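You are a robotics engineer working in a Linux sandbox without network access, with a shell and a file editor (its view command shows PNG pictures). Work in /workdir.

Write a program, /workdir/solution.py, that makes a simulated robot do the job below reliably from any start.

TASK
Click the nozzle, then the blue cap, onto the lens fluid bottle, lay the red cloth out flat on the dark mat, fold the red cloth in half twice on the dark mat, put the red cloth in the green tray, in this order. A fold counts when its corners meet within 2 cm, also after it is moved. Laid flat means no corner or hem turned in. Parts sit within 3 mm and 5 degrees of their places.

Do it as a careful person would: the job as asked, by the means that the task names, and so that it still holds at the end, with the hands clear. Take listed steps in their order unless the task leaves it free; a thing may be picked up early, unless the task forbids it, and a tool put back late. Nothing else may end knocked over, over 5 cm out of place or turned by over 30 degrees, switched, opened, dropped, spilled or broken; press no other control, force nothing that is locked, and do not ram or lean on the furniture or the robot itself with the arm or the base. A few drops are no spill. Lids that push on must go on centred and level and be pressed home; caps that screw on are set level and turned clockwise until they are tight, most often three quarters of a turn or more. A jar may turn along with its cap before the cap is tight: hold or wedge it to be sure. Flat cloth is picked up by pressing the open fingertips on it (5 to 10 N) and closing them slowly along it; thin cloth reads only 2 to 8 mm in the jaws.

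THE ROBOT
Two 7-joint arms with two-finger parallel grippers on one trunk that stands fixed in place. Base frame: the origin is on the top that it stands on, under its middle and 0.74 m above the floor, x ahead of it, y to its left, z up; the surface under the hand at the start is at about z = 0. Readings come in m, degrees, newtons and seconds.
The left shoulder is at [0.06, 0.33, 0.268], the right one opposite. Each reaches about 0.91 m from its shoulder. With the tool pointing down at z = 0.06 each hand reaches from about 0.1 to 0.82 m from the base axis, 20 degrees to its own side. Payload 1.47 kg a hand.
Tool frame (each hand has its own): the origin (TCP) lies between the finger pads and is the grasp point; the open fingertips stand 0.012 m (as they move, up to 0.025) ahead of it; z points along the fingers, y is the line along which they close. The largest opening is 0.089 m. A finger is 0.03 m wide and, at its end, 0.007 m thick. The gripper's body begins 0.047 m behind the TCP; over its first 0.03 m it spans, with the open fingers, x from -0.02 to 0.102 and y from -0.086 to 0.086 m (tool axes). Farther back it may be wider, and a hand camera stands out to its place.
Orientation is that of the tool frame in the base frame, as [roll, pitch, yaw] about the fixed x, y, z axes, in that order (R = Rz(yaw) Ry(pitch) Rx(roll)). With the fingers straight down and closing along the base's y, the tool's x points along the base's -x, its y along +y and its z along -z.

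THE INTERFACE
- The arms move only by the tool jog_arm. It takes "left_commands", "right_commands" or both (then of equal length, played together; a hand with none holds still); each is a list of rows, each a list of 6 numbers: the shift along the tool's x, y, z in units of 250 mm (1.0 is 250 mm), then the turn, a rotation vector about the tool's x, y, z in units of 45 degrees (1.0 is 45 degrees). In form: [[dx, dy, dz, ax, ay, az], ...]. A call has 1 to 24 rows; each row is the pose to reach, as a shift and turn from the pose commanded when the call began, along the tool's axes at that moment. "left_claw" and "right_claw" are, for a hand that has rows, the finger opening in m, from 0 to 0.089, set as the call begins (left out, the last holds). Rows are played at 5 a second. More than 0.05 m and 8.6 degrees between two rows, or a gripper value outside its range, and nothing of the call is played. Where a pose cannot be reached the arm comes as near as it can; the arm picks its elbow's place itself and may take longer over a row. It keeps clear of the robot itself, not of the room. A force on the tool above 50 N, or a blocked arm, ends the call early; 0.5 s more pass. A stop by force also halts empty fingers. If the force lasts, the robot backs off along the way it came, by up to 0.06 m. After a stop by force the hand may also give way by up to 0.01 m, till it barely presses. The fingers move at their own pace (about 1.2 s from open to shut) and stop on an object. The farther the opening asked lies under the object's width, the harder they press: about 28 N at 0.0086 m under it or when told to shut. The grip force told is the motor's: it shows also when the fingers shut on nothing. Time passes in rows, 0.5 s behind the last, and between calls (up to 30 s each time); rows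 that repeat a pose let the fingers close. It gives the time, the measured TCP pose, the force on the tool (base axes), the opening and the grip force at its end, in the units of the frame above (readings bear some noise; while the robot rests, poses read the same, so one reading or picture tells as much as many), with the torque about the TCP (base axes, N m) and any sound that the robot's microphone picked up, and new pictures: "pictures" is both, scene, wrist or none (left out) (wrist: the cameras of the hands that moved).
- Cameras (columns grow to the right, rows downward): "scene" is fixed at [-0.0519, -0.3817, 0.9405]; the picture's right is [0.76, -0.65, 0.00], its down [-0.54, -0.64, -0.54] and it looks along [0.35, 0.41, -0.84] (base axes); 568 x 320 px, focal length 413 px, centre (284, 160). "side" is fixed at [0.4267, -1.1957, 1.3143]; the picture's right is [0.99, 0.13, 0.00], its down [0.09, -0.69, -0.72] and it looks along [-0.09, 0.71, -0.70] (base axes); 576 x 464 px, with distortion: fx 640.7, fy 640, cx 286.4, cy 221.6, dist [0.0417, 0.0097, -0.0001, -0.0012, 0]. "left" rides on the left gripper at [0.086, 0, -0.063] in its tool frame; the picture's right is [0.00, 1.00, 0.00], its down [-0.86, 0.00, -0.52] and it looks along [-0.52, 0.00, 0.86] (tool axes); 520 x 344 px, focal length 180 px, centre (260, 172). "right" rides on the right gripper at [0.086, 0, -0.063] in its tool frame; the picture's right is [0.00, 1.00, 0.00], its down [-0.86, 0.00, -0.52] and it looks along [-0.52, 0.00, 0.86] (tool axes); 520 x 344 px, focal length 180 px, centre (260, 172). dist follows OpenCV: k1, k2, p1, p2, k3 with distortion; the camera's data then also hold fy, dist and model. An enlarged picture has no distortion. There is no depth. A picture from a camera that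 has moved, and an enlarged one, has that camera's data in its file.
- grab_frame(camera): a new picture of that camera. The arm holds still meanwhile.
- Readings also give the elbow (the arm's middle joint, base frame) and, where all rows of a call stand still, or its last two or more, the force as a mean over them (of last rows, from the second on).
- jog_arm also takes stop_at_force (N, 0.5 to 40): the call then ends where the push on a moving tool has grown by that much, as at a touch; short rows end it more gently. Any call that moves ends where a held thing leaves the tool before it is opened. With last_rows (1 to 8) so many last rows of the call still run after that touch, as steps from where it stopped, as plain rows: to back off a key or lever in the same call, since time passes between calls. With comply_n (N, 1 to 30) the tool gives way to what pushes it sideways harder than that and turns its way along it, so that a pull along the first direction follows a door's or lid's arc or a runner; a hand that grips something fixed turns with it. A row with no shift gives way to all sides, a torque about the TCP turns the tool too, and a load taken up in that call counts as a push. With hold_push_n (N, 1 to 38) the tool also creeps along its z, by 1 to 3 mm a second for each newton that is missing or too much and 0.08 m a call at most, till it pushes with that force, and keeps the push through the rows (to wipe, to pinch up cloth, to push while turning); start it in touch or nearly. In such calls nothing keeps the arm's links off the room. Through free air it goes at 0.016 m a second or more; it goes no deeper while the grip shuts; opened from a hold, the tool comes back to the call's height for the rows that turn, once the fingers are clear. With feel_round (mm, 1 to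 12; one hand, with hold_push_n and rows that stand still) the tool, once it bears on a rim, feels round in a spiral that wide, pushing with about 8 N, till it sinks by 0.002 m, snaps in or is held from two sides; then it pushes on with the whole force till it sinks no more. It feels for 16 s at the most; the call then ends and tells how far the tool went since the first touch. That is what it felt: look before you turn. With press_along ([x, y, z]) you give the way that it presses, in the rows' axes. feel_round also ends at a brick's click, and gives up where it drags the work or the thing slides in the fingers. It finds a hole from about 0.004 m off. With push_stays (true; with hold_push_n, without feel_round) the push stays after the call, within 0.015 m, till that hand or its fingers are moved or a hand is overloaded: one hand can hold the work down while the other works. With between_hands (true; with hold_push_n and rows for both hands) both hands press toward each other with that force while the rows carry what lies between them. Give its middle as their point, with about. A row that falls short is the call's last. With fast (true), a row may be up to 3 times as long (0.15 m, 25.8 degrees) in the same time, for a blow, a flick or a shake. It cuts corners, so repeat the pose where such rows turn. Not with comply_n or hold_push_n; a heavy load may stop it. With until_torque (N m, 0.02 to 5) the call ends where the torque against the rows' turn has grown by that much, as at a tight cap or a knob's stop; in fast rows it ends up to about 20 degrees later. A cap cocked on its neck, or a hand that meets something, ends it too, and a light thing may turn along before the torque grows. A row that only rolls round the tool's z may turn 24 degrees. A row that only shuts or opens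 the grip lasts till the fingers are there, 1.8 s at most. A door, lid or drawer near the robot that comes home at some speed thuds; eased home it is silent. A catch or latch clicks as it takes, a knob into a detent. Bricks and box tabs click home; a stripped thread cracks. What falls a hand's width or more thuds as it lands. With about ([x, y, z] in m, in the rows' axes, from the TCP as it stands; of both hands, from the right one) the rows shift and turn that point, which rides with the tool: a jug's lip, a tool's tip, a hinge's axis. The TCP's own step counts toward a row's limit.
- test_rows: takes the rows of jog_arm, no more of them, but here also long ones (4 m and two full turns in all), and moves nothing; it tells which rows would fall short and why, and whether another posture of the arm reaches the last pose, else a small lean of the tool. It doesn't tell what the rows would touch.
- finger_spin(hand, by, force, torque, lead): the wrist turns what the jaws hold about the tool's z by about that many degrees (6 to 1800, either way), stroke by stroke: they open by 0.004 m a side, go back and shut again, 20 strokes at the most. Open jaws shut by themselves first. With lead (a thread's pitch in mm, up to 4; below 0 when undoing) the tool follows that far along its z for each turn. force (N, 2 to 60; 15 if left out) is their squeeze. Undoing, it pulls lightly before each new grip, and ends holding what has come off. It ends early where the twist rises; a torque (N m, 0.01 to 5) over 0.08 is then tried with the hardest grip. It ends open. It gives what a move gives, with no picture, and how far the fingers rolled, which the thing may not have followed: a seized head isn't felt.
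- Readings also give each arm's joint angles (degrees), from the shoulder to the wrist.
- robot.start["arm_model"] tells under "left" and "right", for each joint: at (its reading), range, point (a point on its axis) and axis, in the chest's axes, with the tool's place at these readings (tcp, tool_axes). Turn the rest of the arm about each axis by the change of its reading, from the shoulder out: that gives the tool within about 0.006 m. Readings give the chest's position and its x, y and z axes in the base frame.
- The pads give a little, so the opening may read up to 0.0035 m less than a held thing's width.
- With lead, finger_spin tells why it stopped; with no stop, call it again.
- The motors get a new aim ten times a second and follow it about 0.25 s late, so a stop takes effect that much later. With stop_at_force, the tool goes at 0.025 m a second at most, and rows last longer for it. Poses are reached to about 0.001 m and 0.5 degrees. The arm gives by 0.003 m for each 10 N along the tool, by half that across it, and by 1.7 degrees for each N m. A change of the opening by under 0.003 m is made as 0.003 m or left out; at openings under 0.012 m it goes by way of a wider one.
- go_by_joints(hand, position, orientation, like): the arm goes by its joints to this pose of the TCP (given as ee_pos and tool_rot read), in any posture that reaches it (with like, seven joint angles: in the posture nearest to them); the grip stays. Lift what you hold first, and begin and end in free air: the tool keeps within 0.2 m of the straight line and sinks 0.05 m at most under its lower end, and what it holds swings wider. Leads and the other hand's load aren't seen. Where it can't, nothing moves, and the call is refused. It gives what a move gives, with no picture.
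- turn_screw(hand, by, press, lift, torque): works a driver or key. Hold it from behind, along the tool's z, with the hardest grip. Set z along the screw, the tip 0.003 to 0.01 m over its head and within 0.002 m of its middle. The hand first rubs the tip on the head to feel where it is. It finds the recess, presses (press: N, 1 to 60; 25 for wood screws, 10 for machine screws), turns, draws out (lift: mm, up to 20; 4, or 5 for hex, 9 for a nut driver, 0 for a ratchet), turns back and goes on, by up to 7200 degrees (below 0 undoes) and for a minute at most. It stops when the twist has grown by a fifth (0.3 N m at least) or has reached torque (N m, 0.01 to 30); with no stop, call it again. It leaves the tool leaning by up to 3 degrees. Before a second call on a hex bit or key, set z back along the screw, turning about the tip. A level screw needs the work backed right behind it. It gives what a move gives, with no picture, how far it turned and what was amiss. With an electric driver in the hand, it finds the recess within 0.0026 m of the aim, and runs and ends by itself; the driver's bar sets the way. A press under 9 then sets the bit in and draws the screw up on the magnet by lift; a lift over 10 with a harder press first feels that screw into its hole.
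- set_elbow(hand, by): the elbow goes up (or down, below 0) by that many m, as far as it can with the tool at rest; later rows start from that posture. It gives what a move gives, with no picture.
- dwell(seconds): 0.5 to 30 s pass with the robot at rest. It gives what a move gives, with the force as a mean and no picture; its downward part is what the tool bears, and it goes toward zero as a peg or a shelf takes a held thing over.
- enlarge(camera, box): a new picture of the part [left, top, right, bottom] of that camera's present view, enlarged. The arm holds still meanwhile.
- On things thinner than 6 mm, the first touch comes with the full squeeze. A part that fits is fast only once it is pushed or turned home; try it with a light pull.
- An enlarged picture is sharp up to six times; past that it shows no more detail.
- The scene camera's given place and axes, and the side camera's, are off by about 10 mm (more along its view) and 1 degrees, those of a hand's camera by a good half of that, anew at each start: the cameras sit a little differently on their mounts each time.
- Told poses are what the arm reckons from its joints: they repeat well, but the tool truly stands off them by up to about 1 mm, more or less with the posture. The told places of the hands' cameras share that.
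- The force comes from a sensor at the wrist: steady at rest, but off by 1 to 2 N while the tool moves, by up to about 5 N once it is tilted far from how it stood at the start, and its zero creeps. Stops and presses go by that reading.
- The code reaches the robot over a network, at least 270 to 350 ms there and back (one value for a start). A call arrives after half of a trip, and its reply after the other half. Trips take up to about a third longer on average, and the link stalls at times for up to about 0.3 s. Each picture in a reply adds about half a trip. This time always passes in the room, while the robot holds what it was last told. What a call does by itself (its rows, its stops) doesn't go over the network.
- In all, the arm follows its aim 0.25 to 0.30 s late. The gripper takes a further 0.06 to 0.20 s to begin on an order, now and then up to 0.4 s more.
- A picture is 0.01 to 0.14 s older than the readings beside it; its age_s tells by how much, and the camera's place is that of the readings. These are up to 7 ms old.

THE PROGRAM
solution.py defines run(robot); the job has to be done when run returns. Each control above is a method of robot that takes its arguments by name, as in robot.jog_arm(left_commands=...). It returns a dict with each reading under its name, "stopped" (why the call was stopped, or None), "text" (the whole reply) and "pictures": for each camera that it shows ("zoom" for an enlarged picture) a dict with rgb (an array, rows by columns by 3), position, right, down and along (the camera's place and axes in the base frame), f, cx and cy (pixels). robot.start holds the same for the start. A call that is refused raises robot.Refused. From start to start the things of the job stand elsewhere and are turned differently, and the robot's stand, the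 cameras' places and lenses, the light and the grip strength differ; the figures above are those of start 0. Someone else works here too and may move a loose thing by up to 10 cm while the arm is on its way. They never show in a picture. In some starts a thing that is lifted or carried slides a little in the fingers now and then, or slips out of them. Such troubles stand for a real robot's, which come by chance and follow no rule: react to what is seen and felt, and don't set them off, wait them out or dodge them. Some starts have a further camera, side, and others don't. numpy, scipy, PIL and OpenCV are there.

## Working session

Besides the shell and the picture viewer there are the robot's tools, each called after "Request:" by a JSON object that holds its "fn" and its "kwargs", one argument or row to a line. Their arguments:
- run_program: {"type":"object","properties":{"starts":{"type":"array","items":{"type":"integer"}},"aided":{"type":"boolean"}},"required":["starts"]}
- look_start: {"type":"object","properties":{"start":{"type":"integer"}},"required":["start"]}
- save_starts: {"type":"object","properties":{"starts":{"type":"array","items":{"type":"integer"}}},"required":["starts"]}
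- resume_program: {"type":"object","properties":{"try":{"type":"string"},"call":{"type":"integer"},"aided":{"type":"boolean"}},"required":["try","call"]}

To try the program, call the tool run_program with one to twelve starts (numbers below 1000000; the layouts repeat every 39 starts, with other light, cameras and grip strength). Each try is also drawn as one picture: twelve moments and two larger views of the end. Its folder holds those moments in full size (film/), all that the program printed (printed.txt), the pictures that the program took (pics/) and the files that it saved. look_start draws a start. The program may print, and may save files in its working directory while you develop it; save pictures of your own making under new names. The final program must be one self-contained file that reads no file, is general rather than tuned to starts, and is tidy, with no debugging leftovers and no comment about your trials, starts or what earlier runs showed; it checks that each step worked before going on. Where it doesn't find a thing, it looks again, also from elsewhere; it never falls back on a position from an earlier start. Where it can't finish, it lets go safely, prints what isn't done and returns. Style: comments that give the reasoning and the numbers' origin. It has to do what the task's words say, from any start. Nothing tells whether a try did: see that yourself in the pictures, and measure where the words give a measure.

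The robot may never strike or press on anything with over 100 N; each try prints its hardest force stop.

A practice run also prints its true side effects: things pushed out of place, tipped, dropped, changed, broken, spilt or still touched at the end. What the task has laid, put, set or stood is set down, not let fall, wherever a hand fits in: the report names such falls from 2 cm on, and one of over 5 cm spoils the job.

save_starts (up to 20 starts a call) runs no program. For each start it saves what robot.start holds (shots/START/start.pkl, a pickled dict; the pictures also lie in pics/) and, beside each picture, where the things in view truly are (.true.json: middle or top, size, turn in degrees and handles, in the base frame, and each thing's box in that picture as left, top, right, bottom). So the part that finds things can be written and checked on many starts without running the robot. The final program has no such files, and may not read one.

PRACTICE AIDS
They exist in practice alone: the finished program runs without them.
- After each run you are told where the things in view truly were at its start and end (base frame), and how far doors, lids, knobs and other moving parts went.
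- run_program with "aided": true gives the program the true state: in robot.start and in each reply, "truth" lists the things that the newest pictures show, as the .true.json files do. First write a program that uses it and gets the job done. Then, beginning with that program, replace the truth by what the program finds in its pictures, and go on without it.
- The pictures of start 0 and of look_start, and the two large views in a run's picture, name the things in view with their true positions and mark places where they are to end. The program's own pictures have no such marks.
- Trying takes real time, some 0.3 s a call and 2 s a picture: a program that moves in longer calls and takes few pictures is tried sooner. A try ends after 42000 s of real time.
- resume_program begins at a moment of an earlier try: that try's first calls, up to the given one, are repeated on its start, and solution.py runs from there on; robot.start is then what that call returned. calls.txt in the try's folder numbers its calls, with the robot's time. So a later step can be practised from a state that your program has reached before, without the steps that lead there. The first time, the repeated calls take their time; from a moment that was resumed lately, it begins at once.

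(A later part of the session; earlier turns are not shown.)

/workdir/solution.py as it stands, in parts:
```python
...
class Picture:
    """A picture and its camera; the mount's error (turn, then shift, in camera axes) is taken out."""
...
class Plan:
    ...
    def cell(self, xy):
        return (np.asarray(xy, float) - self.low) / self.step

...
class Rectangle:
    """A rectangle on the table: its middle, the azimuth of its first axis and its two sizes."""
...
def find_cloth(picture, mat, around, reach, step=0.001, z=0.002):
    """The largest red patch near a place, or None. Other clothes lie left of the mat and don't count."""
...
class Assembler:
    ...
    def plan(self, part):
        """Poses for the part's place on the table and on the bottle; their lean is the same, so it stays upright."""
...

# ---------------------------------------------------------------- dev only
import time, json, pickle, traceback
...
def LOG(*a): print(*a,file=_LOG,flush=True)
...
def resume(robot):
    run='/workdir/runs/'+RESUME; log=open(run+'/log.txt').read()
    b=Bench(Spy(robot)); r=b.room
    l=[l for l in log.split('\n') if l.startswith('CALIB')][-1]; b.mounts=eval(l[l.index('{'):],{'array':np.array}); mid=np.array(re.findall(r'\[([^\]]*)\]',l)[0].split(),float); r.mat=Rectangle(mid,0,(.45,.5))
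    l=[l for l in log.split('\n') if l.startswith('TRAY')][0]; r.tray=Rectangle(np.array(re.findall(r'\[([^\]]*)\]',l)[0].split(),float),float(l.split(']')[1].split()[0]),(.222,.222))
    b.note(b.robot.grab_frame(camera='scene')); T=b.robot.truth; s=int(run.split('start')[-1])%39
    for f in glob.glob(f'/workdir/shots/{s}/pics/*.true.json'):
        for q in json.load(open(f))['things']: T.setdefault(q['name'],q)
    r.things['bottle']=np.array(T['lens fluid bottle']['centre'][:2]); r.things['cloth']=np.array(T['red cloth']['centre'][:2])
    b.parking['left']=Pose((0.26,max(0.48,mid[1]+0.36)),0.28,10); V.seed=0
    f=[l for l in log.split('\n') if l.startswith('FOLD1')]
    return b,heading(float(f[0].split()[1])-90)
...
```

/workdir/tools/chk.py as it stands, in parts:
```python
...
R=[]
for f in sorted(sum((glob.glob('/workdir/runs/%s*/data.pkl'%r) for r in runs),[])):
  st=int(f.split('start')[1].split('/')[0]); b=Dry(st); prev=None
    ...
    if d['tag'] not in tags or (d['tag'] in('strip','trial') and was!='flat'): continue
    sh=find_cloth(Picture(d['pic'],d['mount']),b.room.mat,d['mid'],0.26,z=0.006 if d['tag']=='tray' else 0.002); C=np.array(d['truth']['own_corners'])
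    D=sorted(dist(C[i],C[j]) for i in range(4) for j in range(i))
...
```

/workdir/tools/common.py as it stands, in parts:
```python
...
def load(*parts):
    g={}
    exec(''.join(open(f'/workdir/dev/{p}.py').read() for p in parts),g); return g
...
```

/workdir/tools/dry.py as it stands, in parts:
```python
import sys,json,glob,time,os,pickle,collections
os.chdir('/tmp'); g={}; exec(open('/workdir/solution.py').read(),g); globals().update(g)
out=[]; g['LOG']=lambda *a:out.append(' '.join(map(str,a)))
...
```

View /workdir/views/s.png

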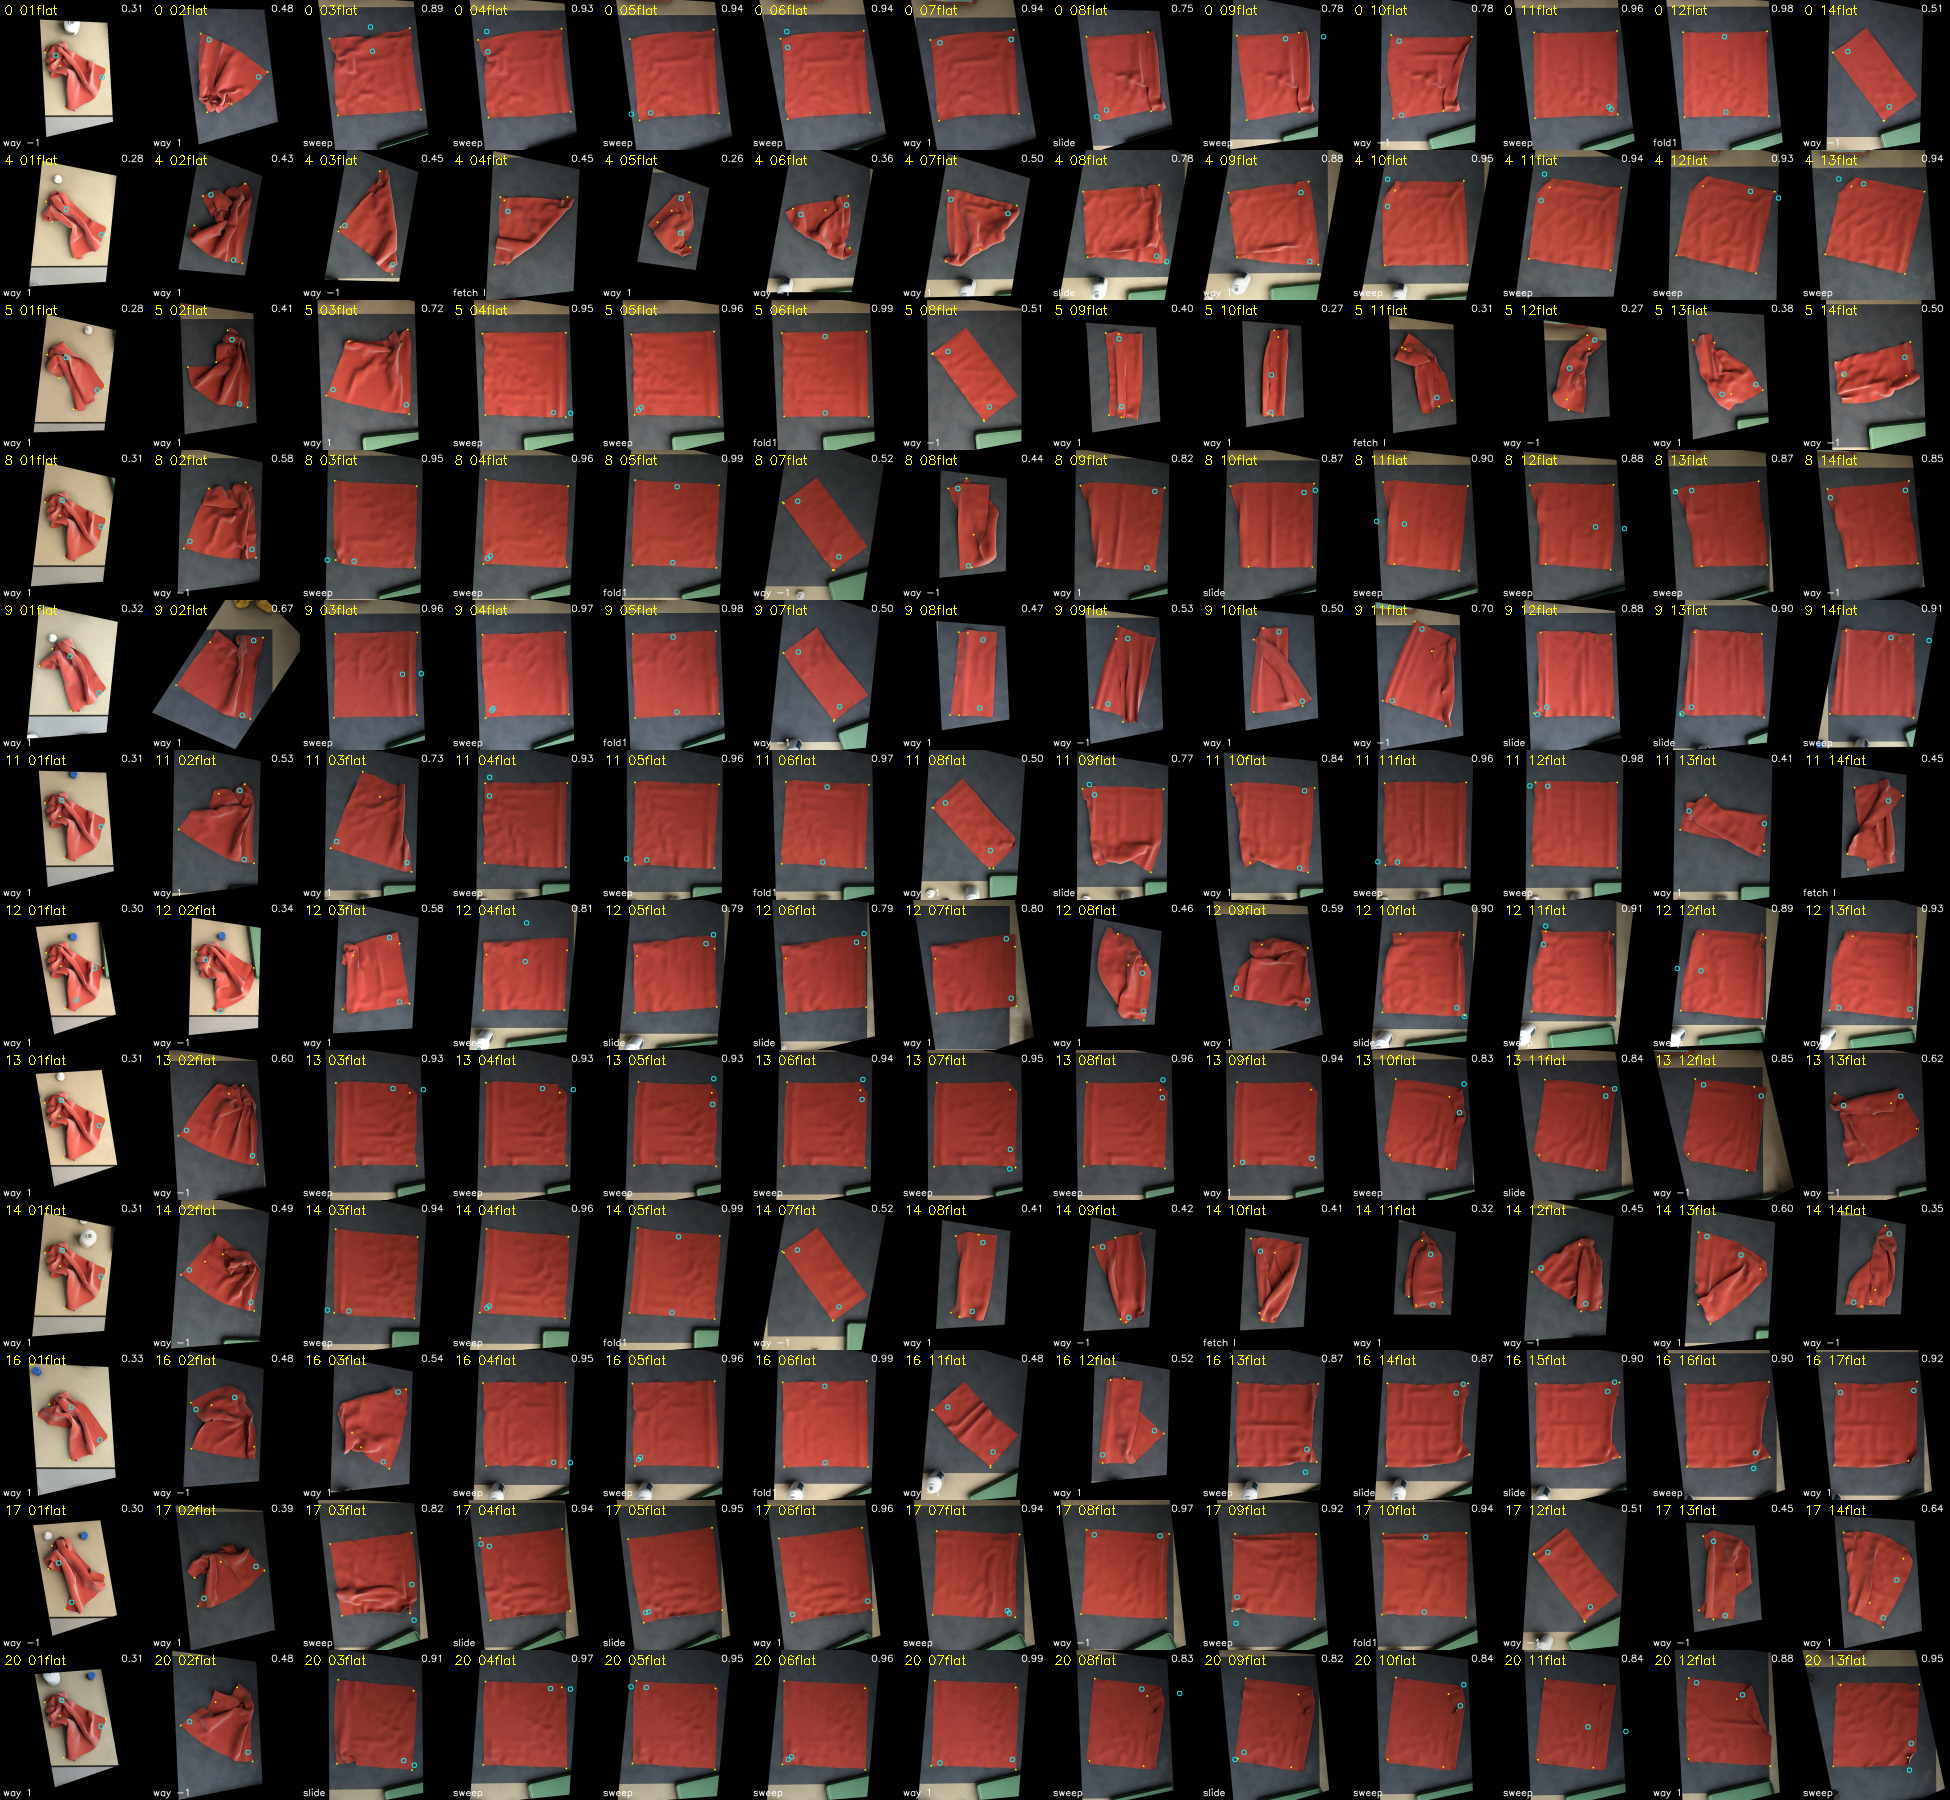

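```bash
cd /workdir && for s in 20 17 0; do echo == $s; grep -E '^(LOOK|FAULTS|SKEW|SWEEP|SLIDE|PAIR|WAY|FETCH)' runs/059_start$s/log.txt | awk '/^LOOK/{n++} n>=3 && n<=8' | cut -c1-250; done
```

```text
== 20
LOOK 3 flat call 69 t 144.9 area 0.956 open 0.91 top 0.018 sides [290. 290. 270. 289.] miss [13. 12.  7.  3.] d [275, 264, 291, 261, 404, 366] [(0, 88), (None, 154), (None, 126), (2, 102), (3, 83), (None, 163)] hems [263. 289. 262. 288.]
FAULTS [(16, 0, 0.02), (18, 0, 0.98), (23, 1, 0.02), (9, 1, 0.5), (25, 1, 0.98), (18, 2, 0.02), (16, 2, 0.98), (25, 3, 0.02), (9, 3, 0.5), (23, 3, 0.98)]
SWEEP room -0.022 left [0.2531 0.3383] [0.1824 0.345 ]
SLIDE room 0.028 left [0.4357 0.0803] [ 0.0367 -0.016 ]
LOOK 4 flat call 79 t 160.2 area 0.996 open 0.97 top 0.009 sides [288. 289. 288. 291.] miss [13.  8. -1.  3.] d [281, 265, 289, 288, 411, 383] [(0, 89), (None, 118), (2, 103), (3, 84)] hems [265. 287. 287. 291.]
FAULTS [(14, 0, 0.02), (19, 1, 0.02), (14, 2, 0.98), (19, 3, 0.98)]
SWEEP room 0.004 left [0.446  0.3102] [0.5141 0.3081]
LOOK 5 flat call 95 t 192.4 area 0.998 open 0.95 top 0.009 sides [294. 284. 285. 293.] miss [ 9.  8. -0.  2.] d [281, 275, 287, 287, 411, 388] [(0, 87), (1, 134), (None, 123), (2, 95), (3, 85)] hems [272. 287. 284. 293.]
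FAULTS [(10, 1, 0.02), (10, 3, 0.98)]
SWEEP room 0.001 left [0.2647 0.3155] [0.2114 0.3173]
LOOK 6 flat call 111 t 223.1 area 1.011 open 0.96 top 0.009 sides [294. 289. 285. 294.] miss [11.  2. -0.  3.] d [283, 281, 289, 288, 417, 389] [(0, 88), (None, 136), (None, 124), (2, 94), (3, 83)] hems [278. 288. 287. 293.]
FAULTS []
SKEW [0.3975 0.4125]
SWEEP room 0.065 right [0.248  0.0769] [0.2381 0.0677]
LOOK 7 flat call 125 t 247.4 area 1.033 open 0.99 top 0.006 sides [294. 296. 291. 293.] miss [11.  2. -0. -0.] d [284, 282, 295, 293, 417, 399] [(0, 86), (None, 136), (None, 126), (2, 93), (3, 82)] hems [280. 293. 293. 295.]
FAULTS []
SKEW [0.4081 0.4124]
PAIR 0 3 0.3 worth 3.89 over True
WAY 1
LOOK 8 flat call 150 t 298.7 area 0.868 open 0.83 top 0.016 sides [256. 297. 242. 292.] miss [20.  3. 10.  4.] d [189, 286, 192, 243, 347, 302] [(None, 97), (None, 104), (2, 84), (None, 130), (None, 119)] hems [234. 295. 229. 286.]
FAULTS [(38, 0, 0.02), (54, 1, 0.02), (40, 1, 0.5), (55, 1, 0.98), (38, 2, 0.98), (55, 3, 0.02), (40, 3, 0.5), (54, 3, 0.98)]
SWEEP room 0.003 right [0.4729 0.3605] [0.6041 0.3459]
== 17
LOOK 3 flat call 75 t 164.0 area 0.876 open 0.82 top 0.034 sides [295. 252. 270. 272.] miss [ 9. -0.  2. 21.] d [252, 237, 278, 285, 367, 375] [(None, 143), (2, 23), (None, 142), (3, 95), (0, 79), (None, 154), (1, 97)] hems [286. 254. 245. 282.]
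FAULTS [(58, 0, 0.02), (28, 0, 0.5), (33, 0, 0.98), (41, 1, 0.98), (33, 2, 0.02), (28, 2, 0.5), (58, 2, 0.98), (41, 3, 0.02)]
SWEEP room 0.002 right [0.5514 0.2005] [0.5593 0.0771]
LOOK 4 flat call 91 t 199.8 area 1.000 open 0.94 top 0.013 sides [292. 287. 287. 290.] miss [4. 2. 5. 6.] d [288, 279, 285, 286, 402, 402] [(2, 99), (3, 98), (0, 96), (1, 96)] hems [286. 288. 282. 284.]
SLIDE room 0.021 left [0.3146 0.3318] [-0.0291  0.0081]
LOOK 5 flat call 101 t 214.5 area 1.018 open 0.95 top 0.014 sides [302. 290. 282. 291.] miss [3. 3. 6. 4.] d [295, 276, 287, 294, 408, 405] [(2, 100), (3, 96), (0, 87), (1, 97)] hems [294. 297. 276. 288.]
SLIDE room 0.048 left [0.3277 0.1157] [-0.0103 -0.0028]
LOOK 6 flat call 111 t 229.2 area 1.022 open 0.96 top 0.013 sides [297. 291. 290. 289.] miss [3. 3. 6. 4.] d [294, 282, 286, 290, 407, 408] [(2, 99), (3, 97), (0, 90), (1, 96)] hems [292. 297. 285. 285.]
PAIR 2 1 0.29 worth 3.86 over False
WAY 1
LOOK 7 flat call 137 t 285.0 area 1.006 open 0.94 top 0.011 sides [281. 298. 287. 293.] miss [-6.  4.  1.  9.] d [286, 287, 287, 290, 410, 403] [(1, 91), (2, 89), (3, 99), (0, 88)] hems [286. 292. 288. 289.]
FAULTS []
SKEW [0.4123 0.4042]
SWEEP room 0.013 right [0.5205 0.1197] [0.5272 0.1121]
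LOOK 8 flat call 153 t 313.2 area 1.031 open 0.97 top 0.011 sides [282. 298. 297. 296.] miss [-6.  2.  1. 10.] d [295, 292, 287, 293, 413, 412] [(1, 94), (2, 90), (3, 95), (0, 88)] hems [286. 294. 295. 292.]
FAULTS []
SKEW [0.4148 0.4103]
PAIR 2 3 0.29 worth 4.02 over False
WAY -1
== 0
LOOK 3 flat call 70 t 159.2 area 0.920 open 0.89 top 0.019 sides [265. 270. 294. 282.] miss [-3.  0.  9.  5.] d [269, 289, 286, 280, 402, 392] [(2, 95), (3, 92), (0, 90), (1, 95)] hems [277. 265. 287. 282.]
FAULTS [(22, 0, 0.5), (25, 0, 0.98), (9, 1, 0.02), (9, 1, 0.5), (25, 2, 0.02), (22, 2, 0.5), (9, 3, 0.5), (9, 3, 0.98)]
SWEEP room 0.029 left [0.398  0.3261] [0.3907 0.4097]
LOOK 4 flat call 86 t 191.1 area 0.969 open 0.93 top 0.017 sides [271. 283. 288. 298.] miss [3. 9. 7. 5.] d [271, 286, 290, 292, 406, 399] [(2, 95), (3, 91), (0, 91), (1, 97)] hems [289. 269. 284. 287.]
FAULTS [(18, 0, 0.98), (23, 1, 0.02), (9, 1, 0.5), (18, 2, 0.02), (9, 3, 0.5), (23, 3, 0.98)]
SWEEP room 0.017 left [0.2779 0.3351] [0.2739 0.4056]
LOOK 5 flat call 101 t 221.0 area 0.980 open 0.94 top 0.013 sides [286. 288. 280. 290.] miss [ 1. 13.  4.  1.] d [284, 276, 291, 292, 402, 406] [(2, 98), (3, 90), (0, 99), (1, 98)] hems [289. 282. 274. 287.]
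FAULTS [(26, 1, 0.02), (10, 1, 0.98), (10, 3, 0.02), (26, 3, 0.98)]
SWEEP room 0.018 left [0.3158 0.1394] [0.2493 0.1354]
LOOK 6 flat call 117 t 252.9 area 0.985 open 0.94 top 0.009 sides [280. 292. 292. 285.] miss [ 0. 13.  7. -1.] d [280, 287, 286, 290, 403, 405] [(2, 95), (3, 90), (0, 99), (1, 98)] hems [286. 279. 285. 283.]
FAULTS [(10, 0, 0.98), (30, 1, 0.02), (10, 2, 0.02), (30, 3, 0.98)]
SWEEP room 0.024 left [0.2654 0.365 ] [0.2631 0.4208]
LOOK 7 flat call 133 t 281.5 area 0.975 open 0.94 top 0.009 sides [286. 284. 281. 288.] miss [ 1. 14.  3. -2.] d [282, 278, 292, 291, 400, 408] [(2, 95), (3, 91), (0, 103), (1, 95)] hems [288. 280. 278. 288.]
FAULTS [(28, 1, 0.02), (28, 3, 0.98)]
PAIR 3 0 0.29 worth 4.04 over True
WAY 1
LOOK 8 flat call 158 t 333.3 area 0.782 open 0.75 top 0.025 sides [248. 296. 219. 261.] miss [  4.   8.   3. -10.] d [181, 294, 214, 274, 342, 349] [(None, 81), (None, 72), (2, 90), (1, 97)] hems [234. 292. 224. 276.]
FAULTS [(11, 0, 0.02), (11, 0, 0.5), (55, 1, 0.02), (56, 1, 0.5), (56, 1, 0.98), (11, 2, 0.5), (11, 2, 0.98), (56, 3, 0.02), (56, 3, 0.5), (55, 3, 0.98)]
SWEEP room -0.002 left [0.4456 0.3521] [0.5772 0.3617]
SLIDE room 0.054 left [0.349  0.1056] [-0.0327 -0.023 ]
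```

```bash
cd /workdir && for v in _v4 _v5 _v6 _v7 _v8 ""; do echo "== $v"; grep -n "for run, z in" dev/flatten$v.py | cut -c1-200; done; cat tools/ways.py; python3 tools/ways.py 048 049 051 059 2>&1 | tail -30 | cut -c1-200
```

```text
== _v4
134:        low = [Pose(start + way * 0.01, 0.40, yaw)] + [Pose(end + way * run, z, yaw) for run, z in ((-0.025, 0.07), (0.005, 0.045), (0, 0.03))]
203:                for run, z in ((0.02, 0.31), (0.245, 0.07), (0.29, 0.045), (0.285, 0.03))]
== _v5
152:        low = [Pose(start + way * 0.01, 0.40, yaw)] + [Pose(end + way * run, z, yaw) for run, z in ((-0.025, 0.07), (0.005, 0.045), (0, 0.03))]
220:                for run, z in ((0.02, 0.31), (0.245, 0.07), (0.29, 0.045), (0.285, 0.03))]
== _v6
181:        low = [Pose(start + way * 0.01, 0.40, yaw)] + [Pose(end + way * run, z, yaw) for run, z in ((-0.025, 0.07), (0.005, 0.045), (0, 0.03))]
253:                for run, z in ((0.01, 0.29), (0.225, 0.08), (0.285, 0.056), (0.262, 0.03), (0.313, 0.03))]
== _v7
186:        low = [Pose(start + way * 0.01, 0.40, yaw)] + [Pose(end + way * run, z, yaw) for run, z in ((-0.025, 0.07), (0.005, 0.045), (0, 0.03))]
259:                for run, z in ((0.01, 0.29), (0.225, 0.08), (0.285, height), (0.285 - back, 0.03), (0.305, 0.03))]
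== _v8
203:        low = [Pose(start + way * 0.01, 0.40, yaw)] + [Pose(end + way * run, z, yaw) for run, z in ((-0.025, 0.07), (0.005, 0.045), (0, 0.03))]
275:                for run, z in ((0.01, 0.29), (0.225, 0.08), (0.285, 0.045), (0.282, 0.03), (0.305, 0.03))]
== 
221:        low = [Pose(start + way * 0.01, 0.40, yaw)] + [Pose(end + way * run, z, yaw) for run, z in ((-0.025, 0.07), (0.005, 0.045), (0, 0.03))]
298:                for run, z in ((0.01, 0.29), (0.225, 0.08), (0.285, 0.045), (0.282, 0.03), (0.305, 0.03))]
import sys,glob,re,collections
S=collections.defaultdict(list)
for run in sys.argv[1:]:
    for d in sorted(glob.glob(f'runs/{run}_start*')):
        cur=None; area=0; hang=None
        for l in open(d+'/log.txt'):
            if l.startswith('LOOK'):
                area=float(l.split('area ')[1].split()[0])
                if cur is not None: cur['areas'].append(area)
            elif l.startswith('PAIR'):
                if cur and cur.get('taut') and cur['areas']: cur['ok']=False; S[cur['key']].append(cur)
                p=l.split(); cur=dict(over=p[-1]=='True',before=area,areas=[],true=p[1].isdigit() and p[2].isdigit() and (int(p[1])-int(p[2]))%2==1,d=d[5:],key=None)
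            elif l.startswith('TEST') and cur: cur['test']=l
            elif l.startswith('TAUT') and cur: cur['taut']=True; cur['key']=(cur['over'],cur['true'],'open' if cur['before']>0.78 else 'heap')
            elif l.startswith('STAGE flat') and cur and cur.get('taut'): cur['ok']=True; S[cur['key']].append(cur); cur=None
for k in sorted(S):
    if k[1]: v=S[k]; print(k,len(v),'ok',sum(c['ok'] for c in v),' '.join('%d>%d%s'%(100*c['areas'][0],100*max(c['areas']),'+' if c['ok'] else '') for c in v[:70]))
(False, True, 'heap') 86 ok 37 89>102+ 49>49 46>46 46>46 53>53 95>100+ 95>98 93>103+ 45>45 46>46 54>54 96>104+ 95>101+ 100>100+ 87>95 95>102+ 53>53 40>40 87>98 96>103+ 73>73 100>100+ 91>93 43>43 93>10
(False, True, 'open') 20 ok 8 97>101+ 96>100 100>104+ 99>102+ 95>102+ 96>99 100>102+ 100>102+ 99>101 82>82 98>101 100>103 97>100+ 94>99 99>99 97>99 65>65 91>94 99>102+ 99>100
(True, True, 'open') 18 ok 3 77>79 89>91 85>86 88>104+ 84>85 89>101+ 89>102+ 83>91 82>87 83>84 78>80 83>88 77>77 85>87 87>99 86>91 82>82 88>96
```

```bash
cd /workdir && cat tools/chk.py | head -20; cat > tools/after.py <<'E'
import sys,glob,re,pickle,numpy as np,cv2
exec(open('/workdir/solution.py').read().split('# ---------------------------------------------------------------- dev only')[0]); LOG=lambda *a:None
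tiles=[]
for run in sys.argv[1:]:
    for d in sorted(glob.glob(f'runs/{run}_start*'),key=lambda d:(len(d),d)):
        D={x['n']:x for x in pickle.load(open(d+'/data.pkl','rb')) if x['tag']=='flat'}; cur=None; log=open(d+'/log.txt').read()
        l=[l for l in log.split('\n') if l.startswith('CALIB')][-1]; mat=Rectangle(np.array(re.findall(r'\[([^\]]*)\]',l)[0].split(),float),0,(.45,.5))
        for l in log.split('\n'):
            if l.startswith('FOLD1'): break
            if l.startswith('PAIR'): p=l.split(); cur=dict(over=p[-1]=='True',true=p[1].isdigit() and p[2].isdigit() and (int(p[1])-int(p[2]))%2==1)
            elif l.startswith('WAY') and cur: cur['way']=int(l.split()[1])
            elif l.startswith('TAUT') and cur: cur['taut']=l.count("'")==4
            elif l.startswith('LOOK'):
                n=int(l.split()[1])
                if cur and cur.get('taut') and cur['true'] and not cur['over'] and n in D and float(l.split('area ')[1].split()[0])>0.7:
                    x=D[n]; pic=Picture(x['pic'],x['mount']); sh=find_cloth(pic,mat,x['mid'],0.18)
                    if sh is not None:
                        im=np.ascontiguousarray(np.clip(sh.plan.rgb*1.15,0,255).astype(np.uint8)[::-1,:,::-1])
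                        for q in x['truth']['own_corners']: u,v=sh.plan.cell(q[:2]).astype(int); cv2.circle(im,(u,len(im)-1-v),4,(0,255,255) if q[2]<.0015 else (255,255,0),-1)
                        if cur['way']<0: im=np.ascontiguousarray(im[::-1,::-1])
                        cv2.putText(im,'%s/%d %+d'%(d[5:].replace('_start','/'),n,cur['way']),(30,190),0,1,(255,255,255),2); tiles.append(cv2.resize(im[:360,:360],(190,190),interpolation=cv2.INTER_AREA))
                cur=None
tiles+=[tiles[0]*0]*(-len(tiles)%10); cv2.imwrite('views/s.png',np.vstack([np.hstack(tiles[i:i+10]) for i in range(0,len(tiles),10)]))
E
python3 tools/after.py 048 049 051 059
```

```text
import sys; runs=sys.argv[1].split(','); tags=sys.argv[2].split(','); sys.argv=['x']; exec(open('/workdir/tools/dry.py').read().split("if __name__")[0])
R=[]
for f in sorted(sum((glob.glob('/workdir/runs/%s*/data.pkl'%r) for r in runs),[])):
  st=int(f.split('start')[1].split('/')[0]); b=Dry(st); prev=None
  for d in pickle.load(open(f,'rb')):
    if 'mid' not in d: continue
    was,prev=prev,d['tag']
    if d['tag'] not in tags or (d['tag'] in('strip','trial') and was!='flat'): continue
    sh=find_cloth(Picture(d['pic'],d['mount']),b.room.mat,d['mid'],0.26,z=0.006 if d['tag']=='tray' else 0.002); C=np.array(d['truth']['own_corners'])
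    D=sorted(dist(C[i],C[j]) for i in range(4) for j in range(i))
    strip=d['tag'] in('strip','trial'); sp=D[1] if strip else D[-1]
    s=int(np.argmax(sh.sides)); f_=lambda side,x:round(1000*np.ptp(sh.span(*sh.lane(side%4,x))))
    box=np.sort(Rectangle.around(sh.line).size)*1000
    R.append((sp,'%s %3d %s S%3.0f area %.3f box %3.0f %3.0f'%(f[14:17],st,d['tag'][0],sp*1000,sh.area/SIDE**2,*box),[f_(s,x) for x in ((.04,.5,.96) if strip else (.08,.5,.92))],[f_(s+1,x) for x in (.08,.5,.92)],np.sort(sh.missing*1000).round().astype(int).tolist()[2:],(sh.diagonals*1000).round().astype(int).tolist()))
for r in sorted(R): print(*[str(x).replace(',','') for x in r[1:]])Traceback (most recent call last):
  File "/workdir/tools/after.py", line 20, in <module>
    if cur['way']<0: im=np.ascontiguousarray(im[::-1,::-1])
       ~~~^^^^^^^
KeyError: 'way'
```

View /workdir/views/s.png

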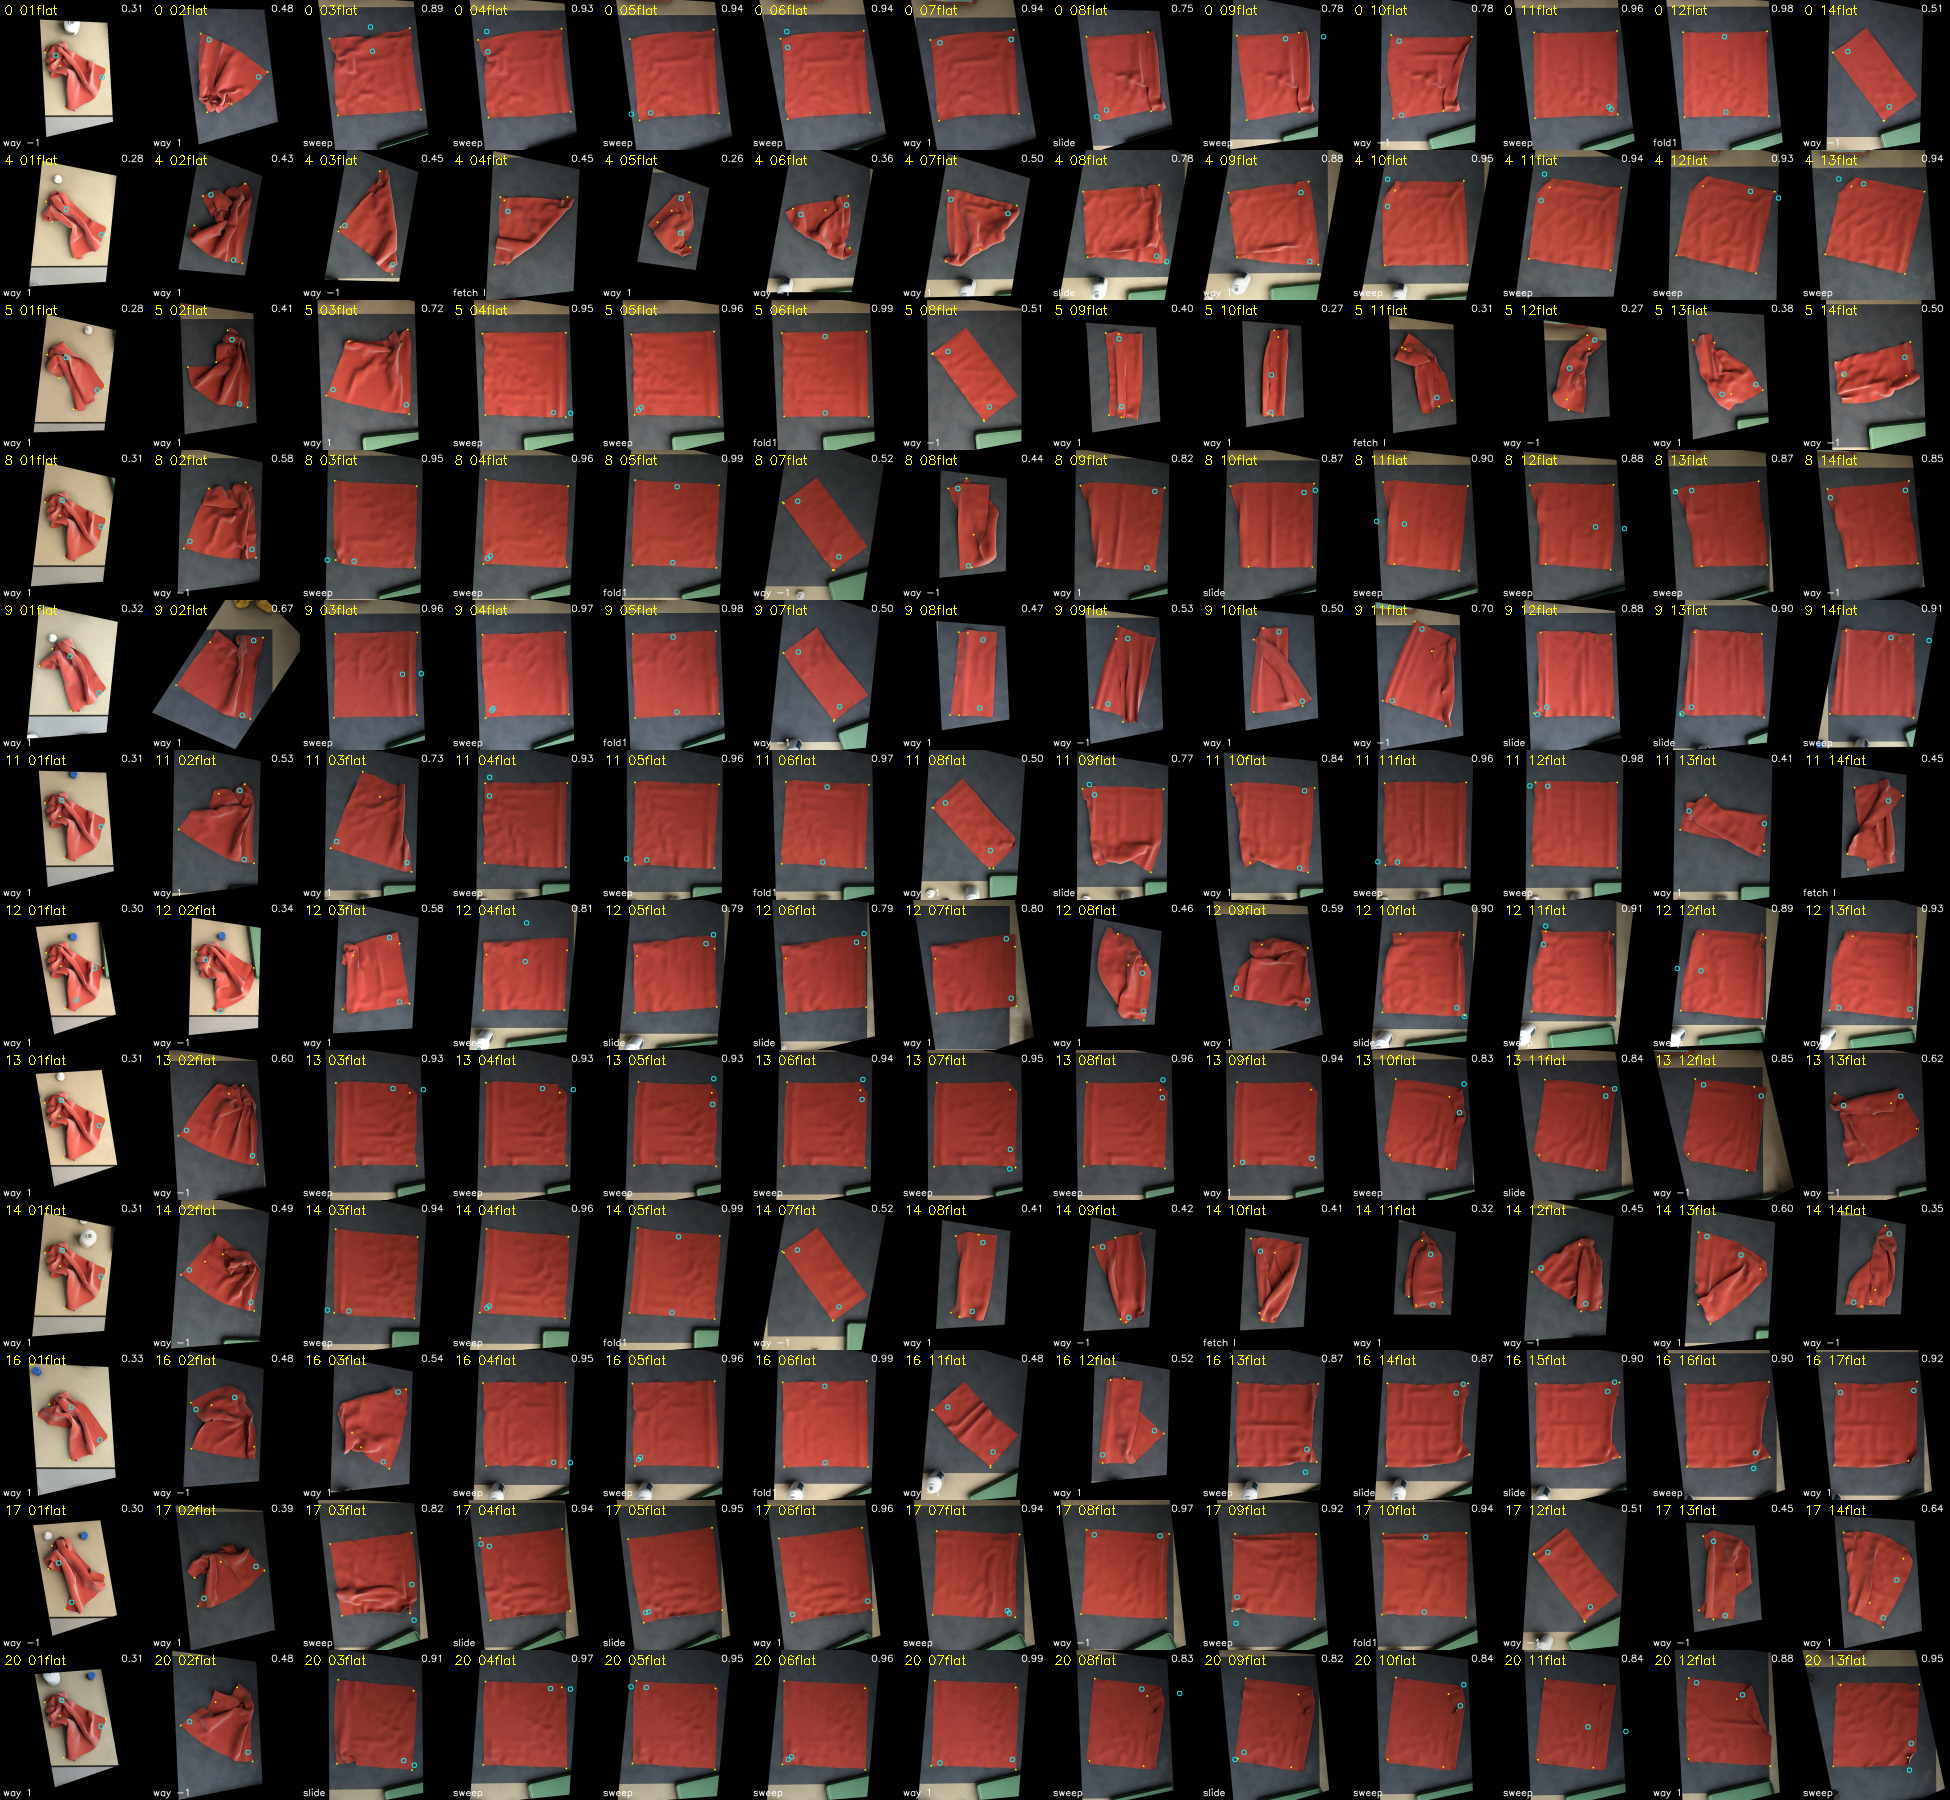

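```bash
cd /workdir && python3 - <<'E'
s=open('tools/after.py').read()
s=s.replace("elif l.startswith('WAY') and cur: cur['way']=int(l.split()[1])","elif 'stop_at_force\\': 2' in l and cur: cur['way']=1 if float(re.search(r'n\\d+ \\[([-0-9.]+)',l)[1])<.38 else -1")
open('tools/after.py','w').write(s)
E
python3 tools/after.py 048 049 051 059 && echo ok
```

```text
ok
```

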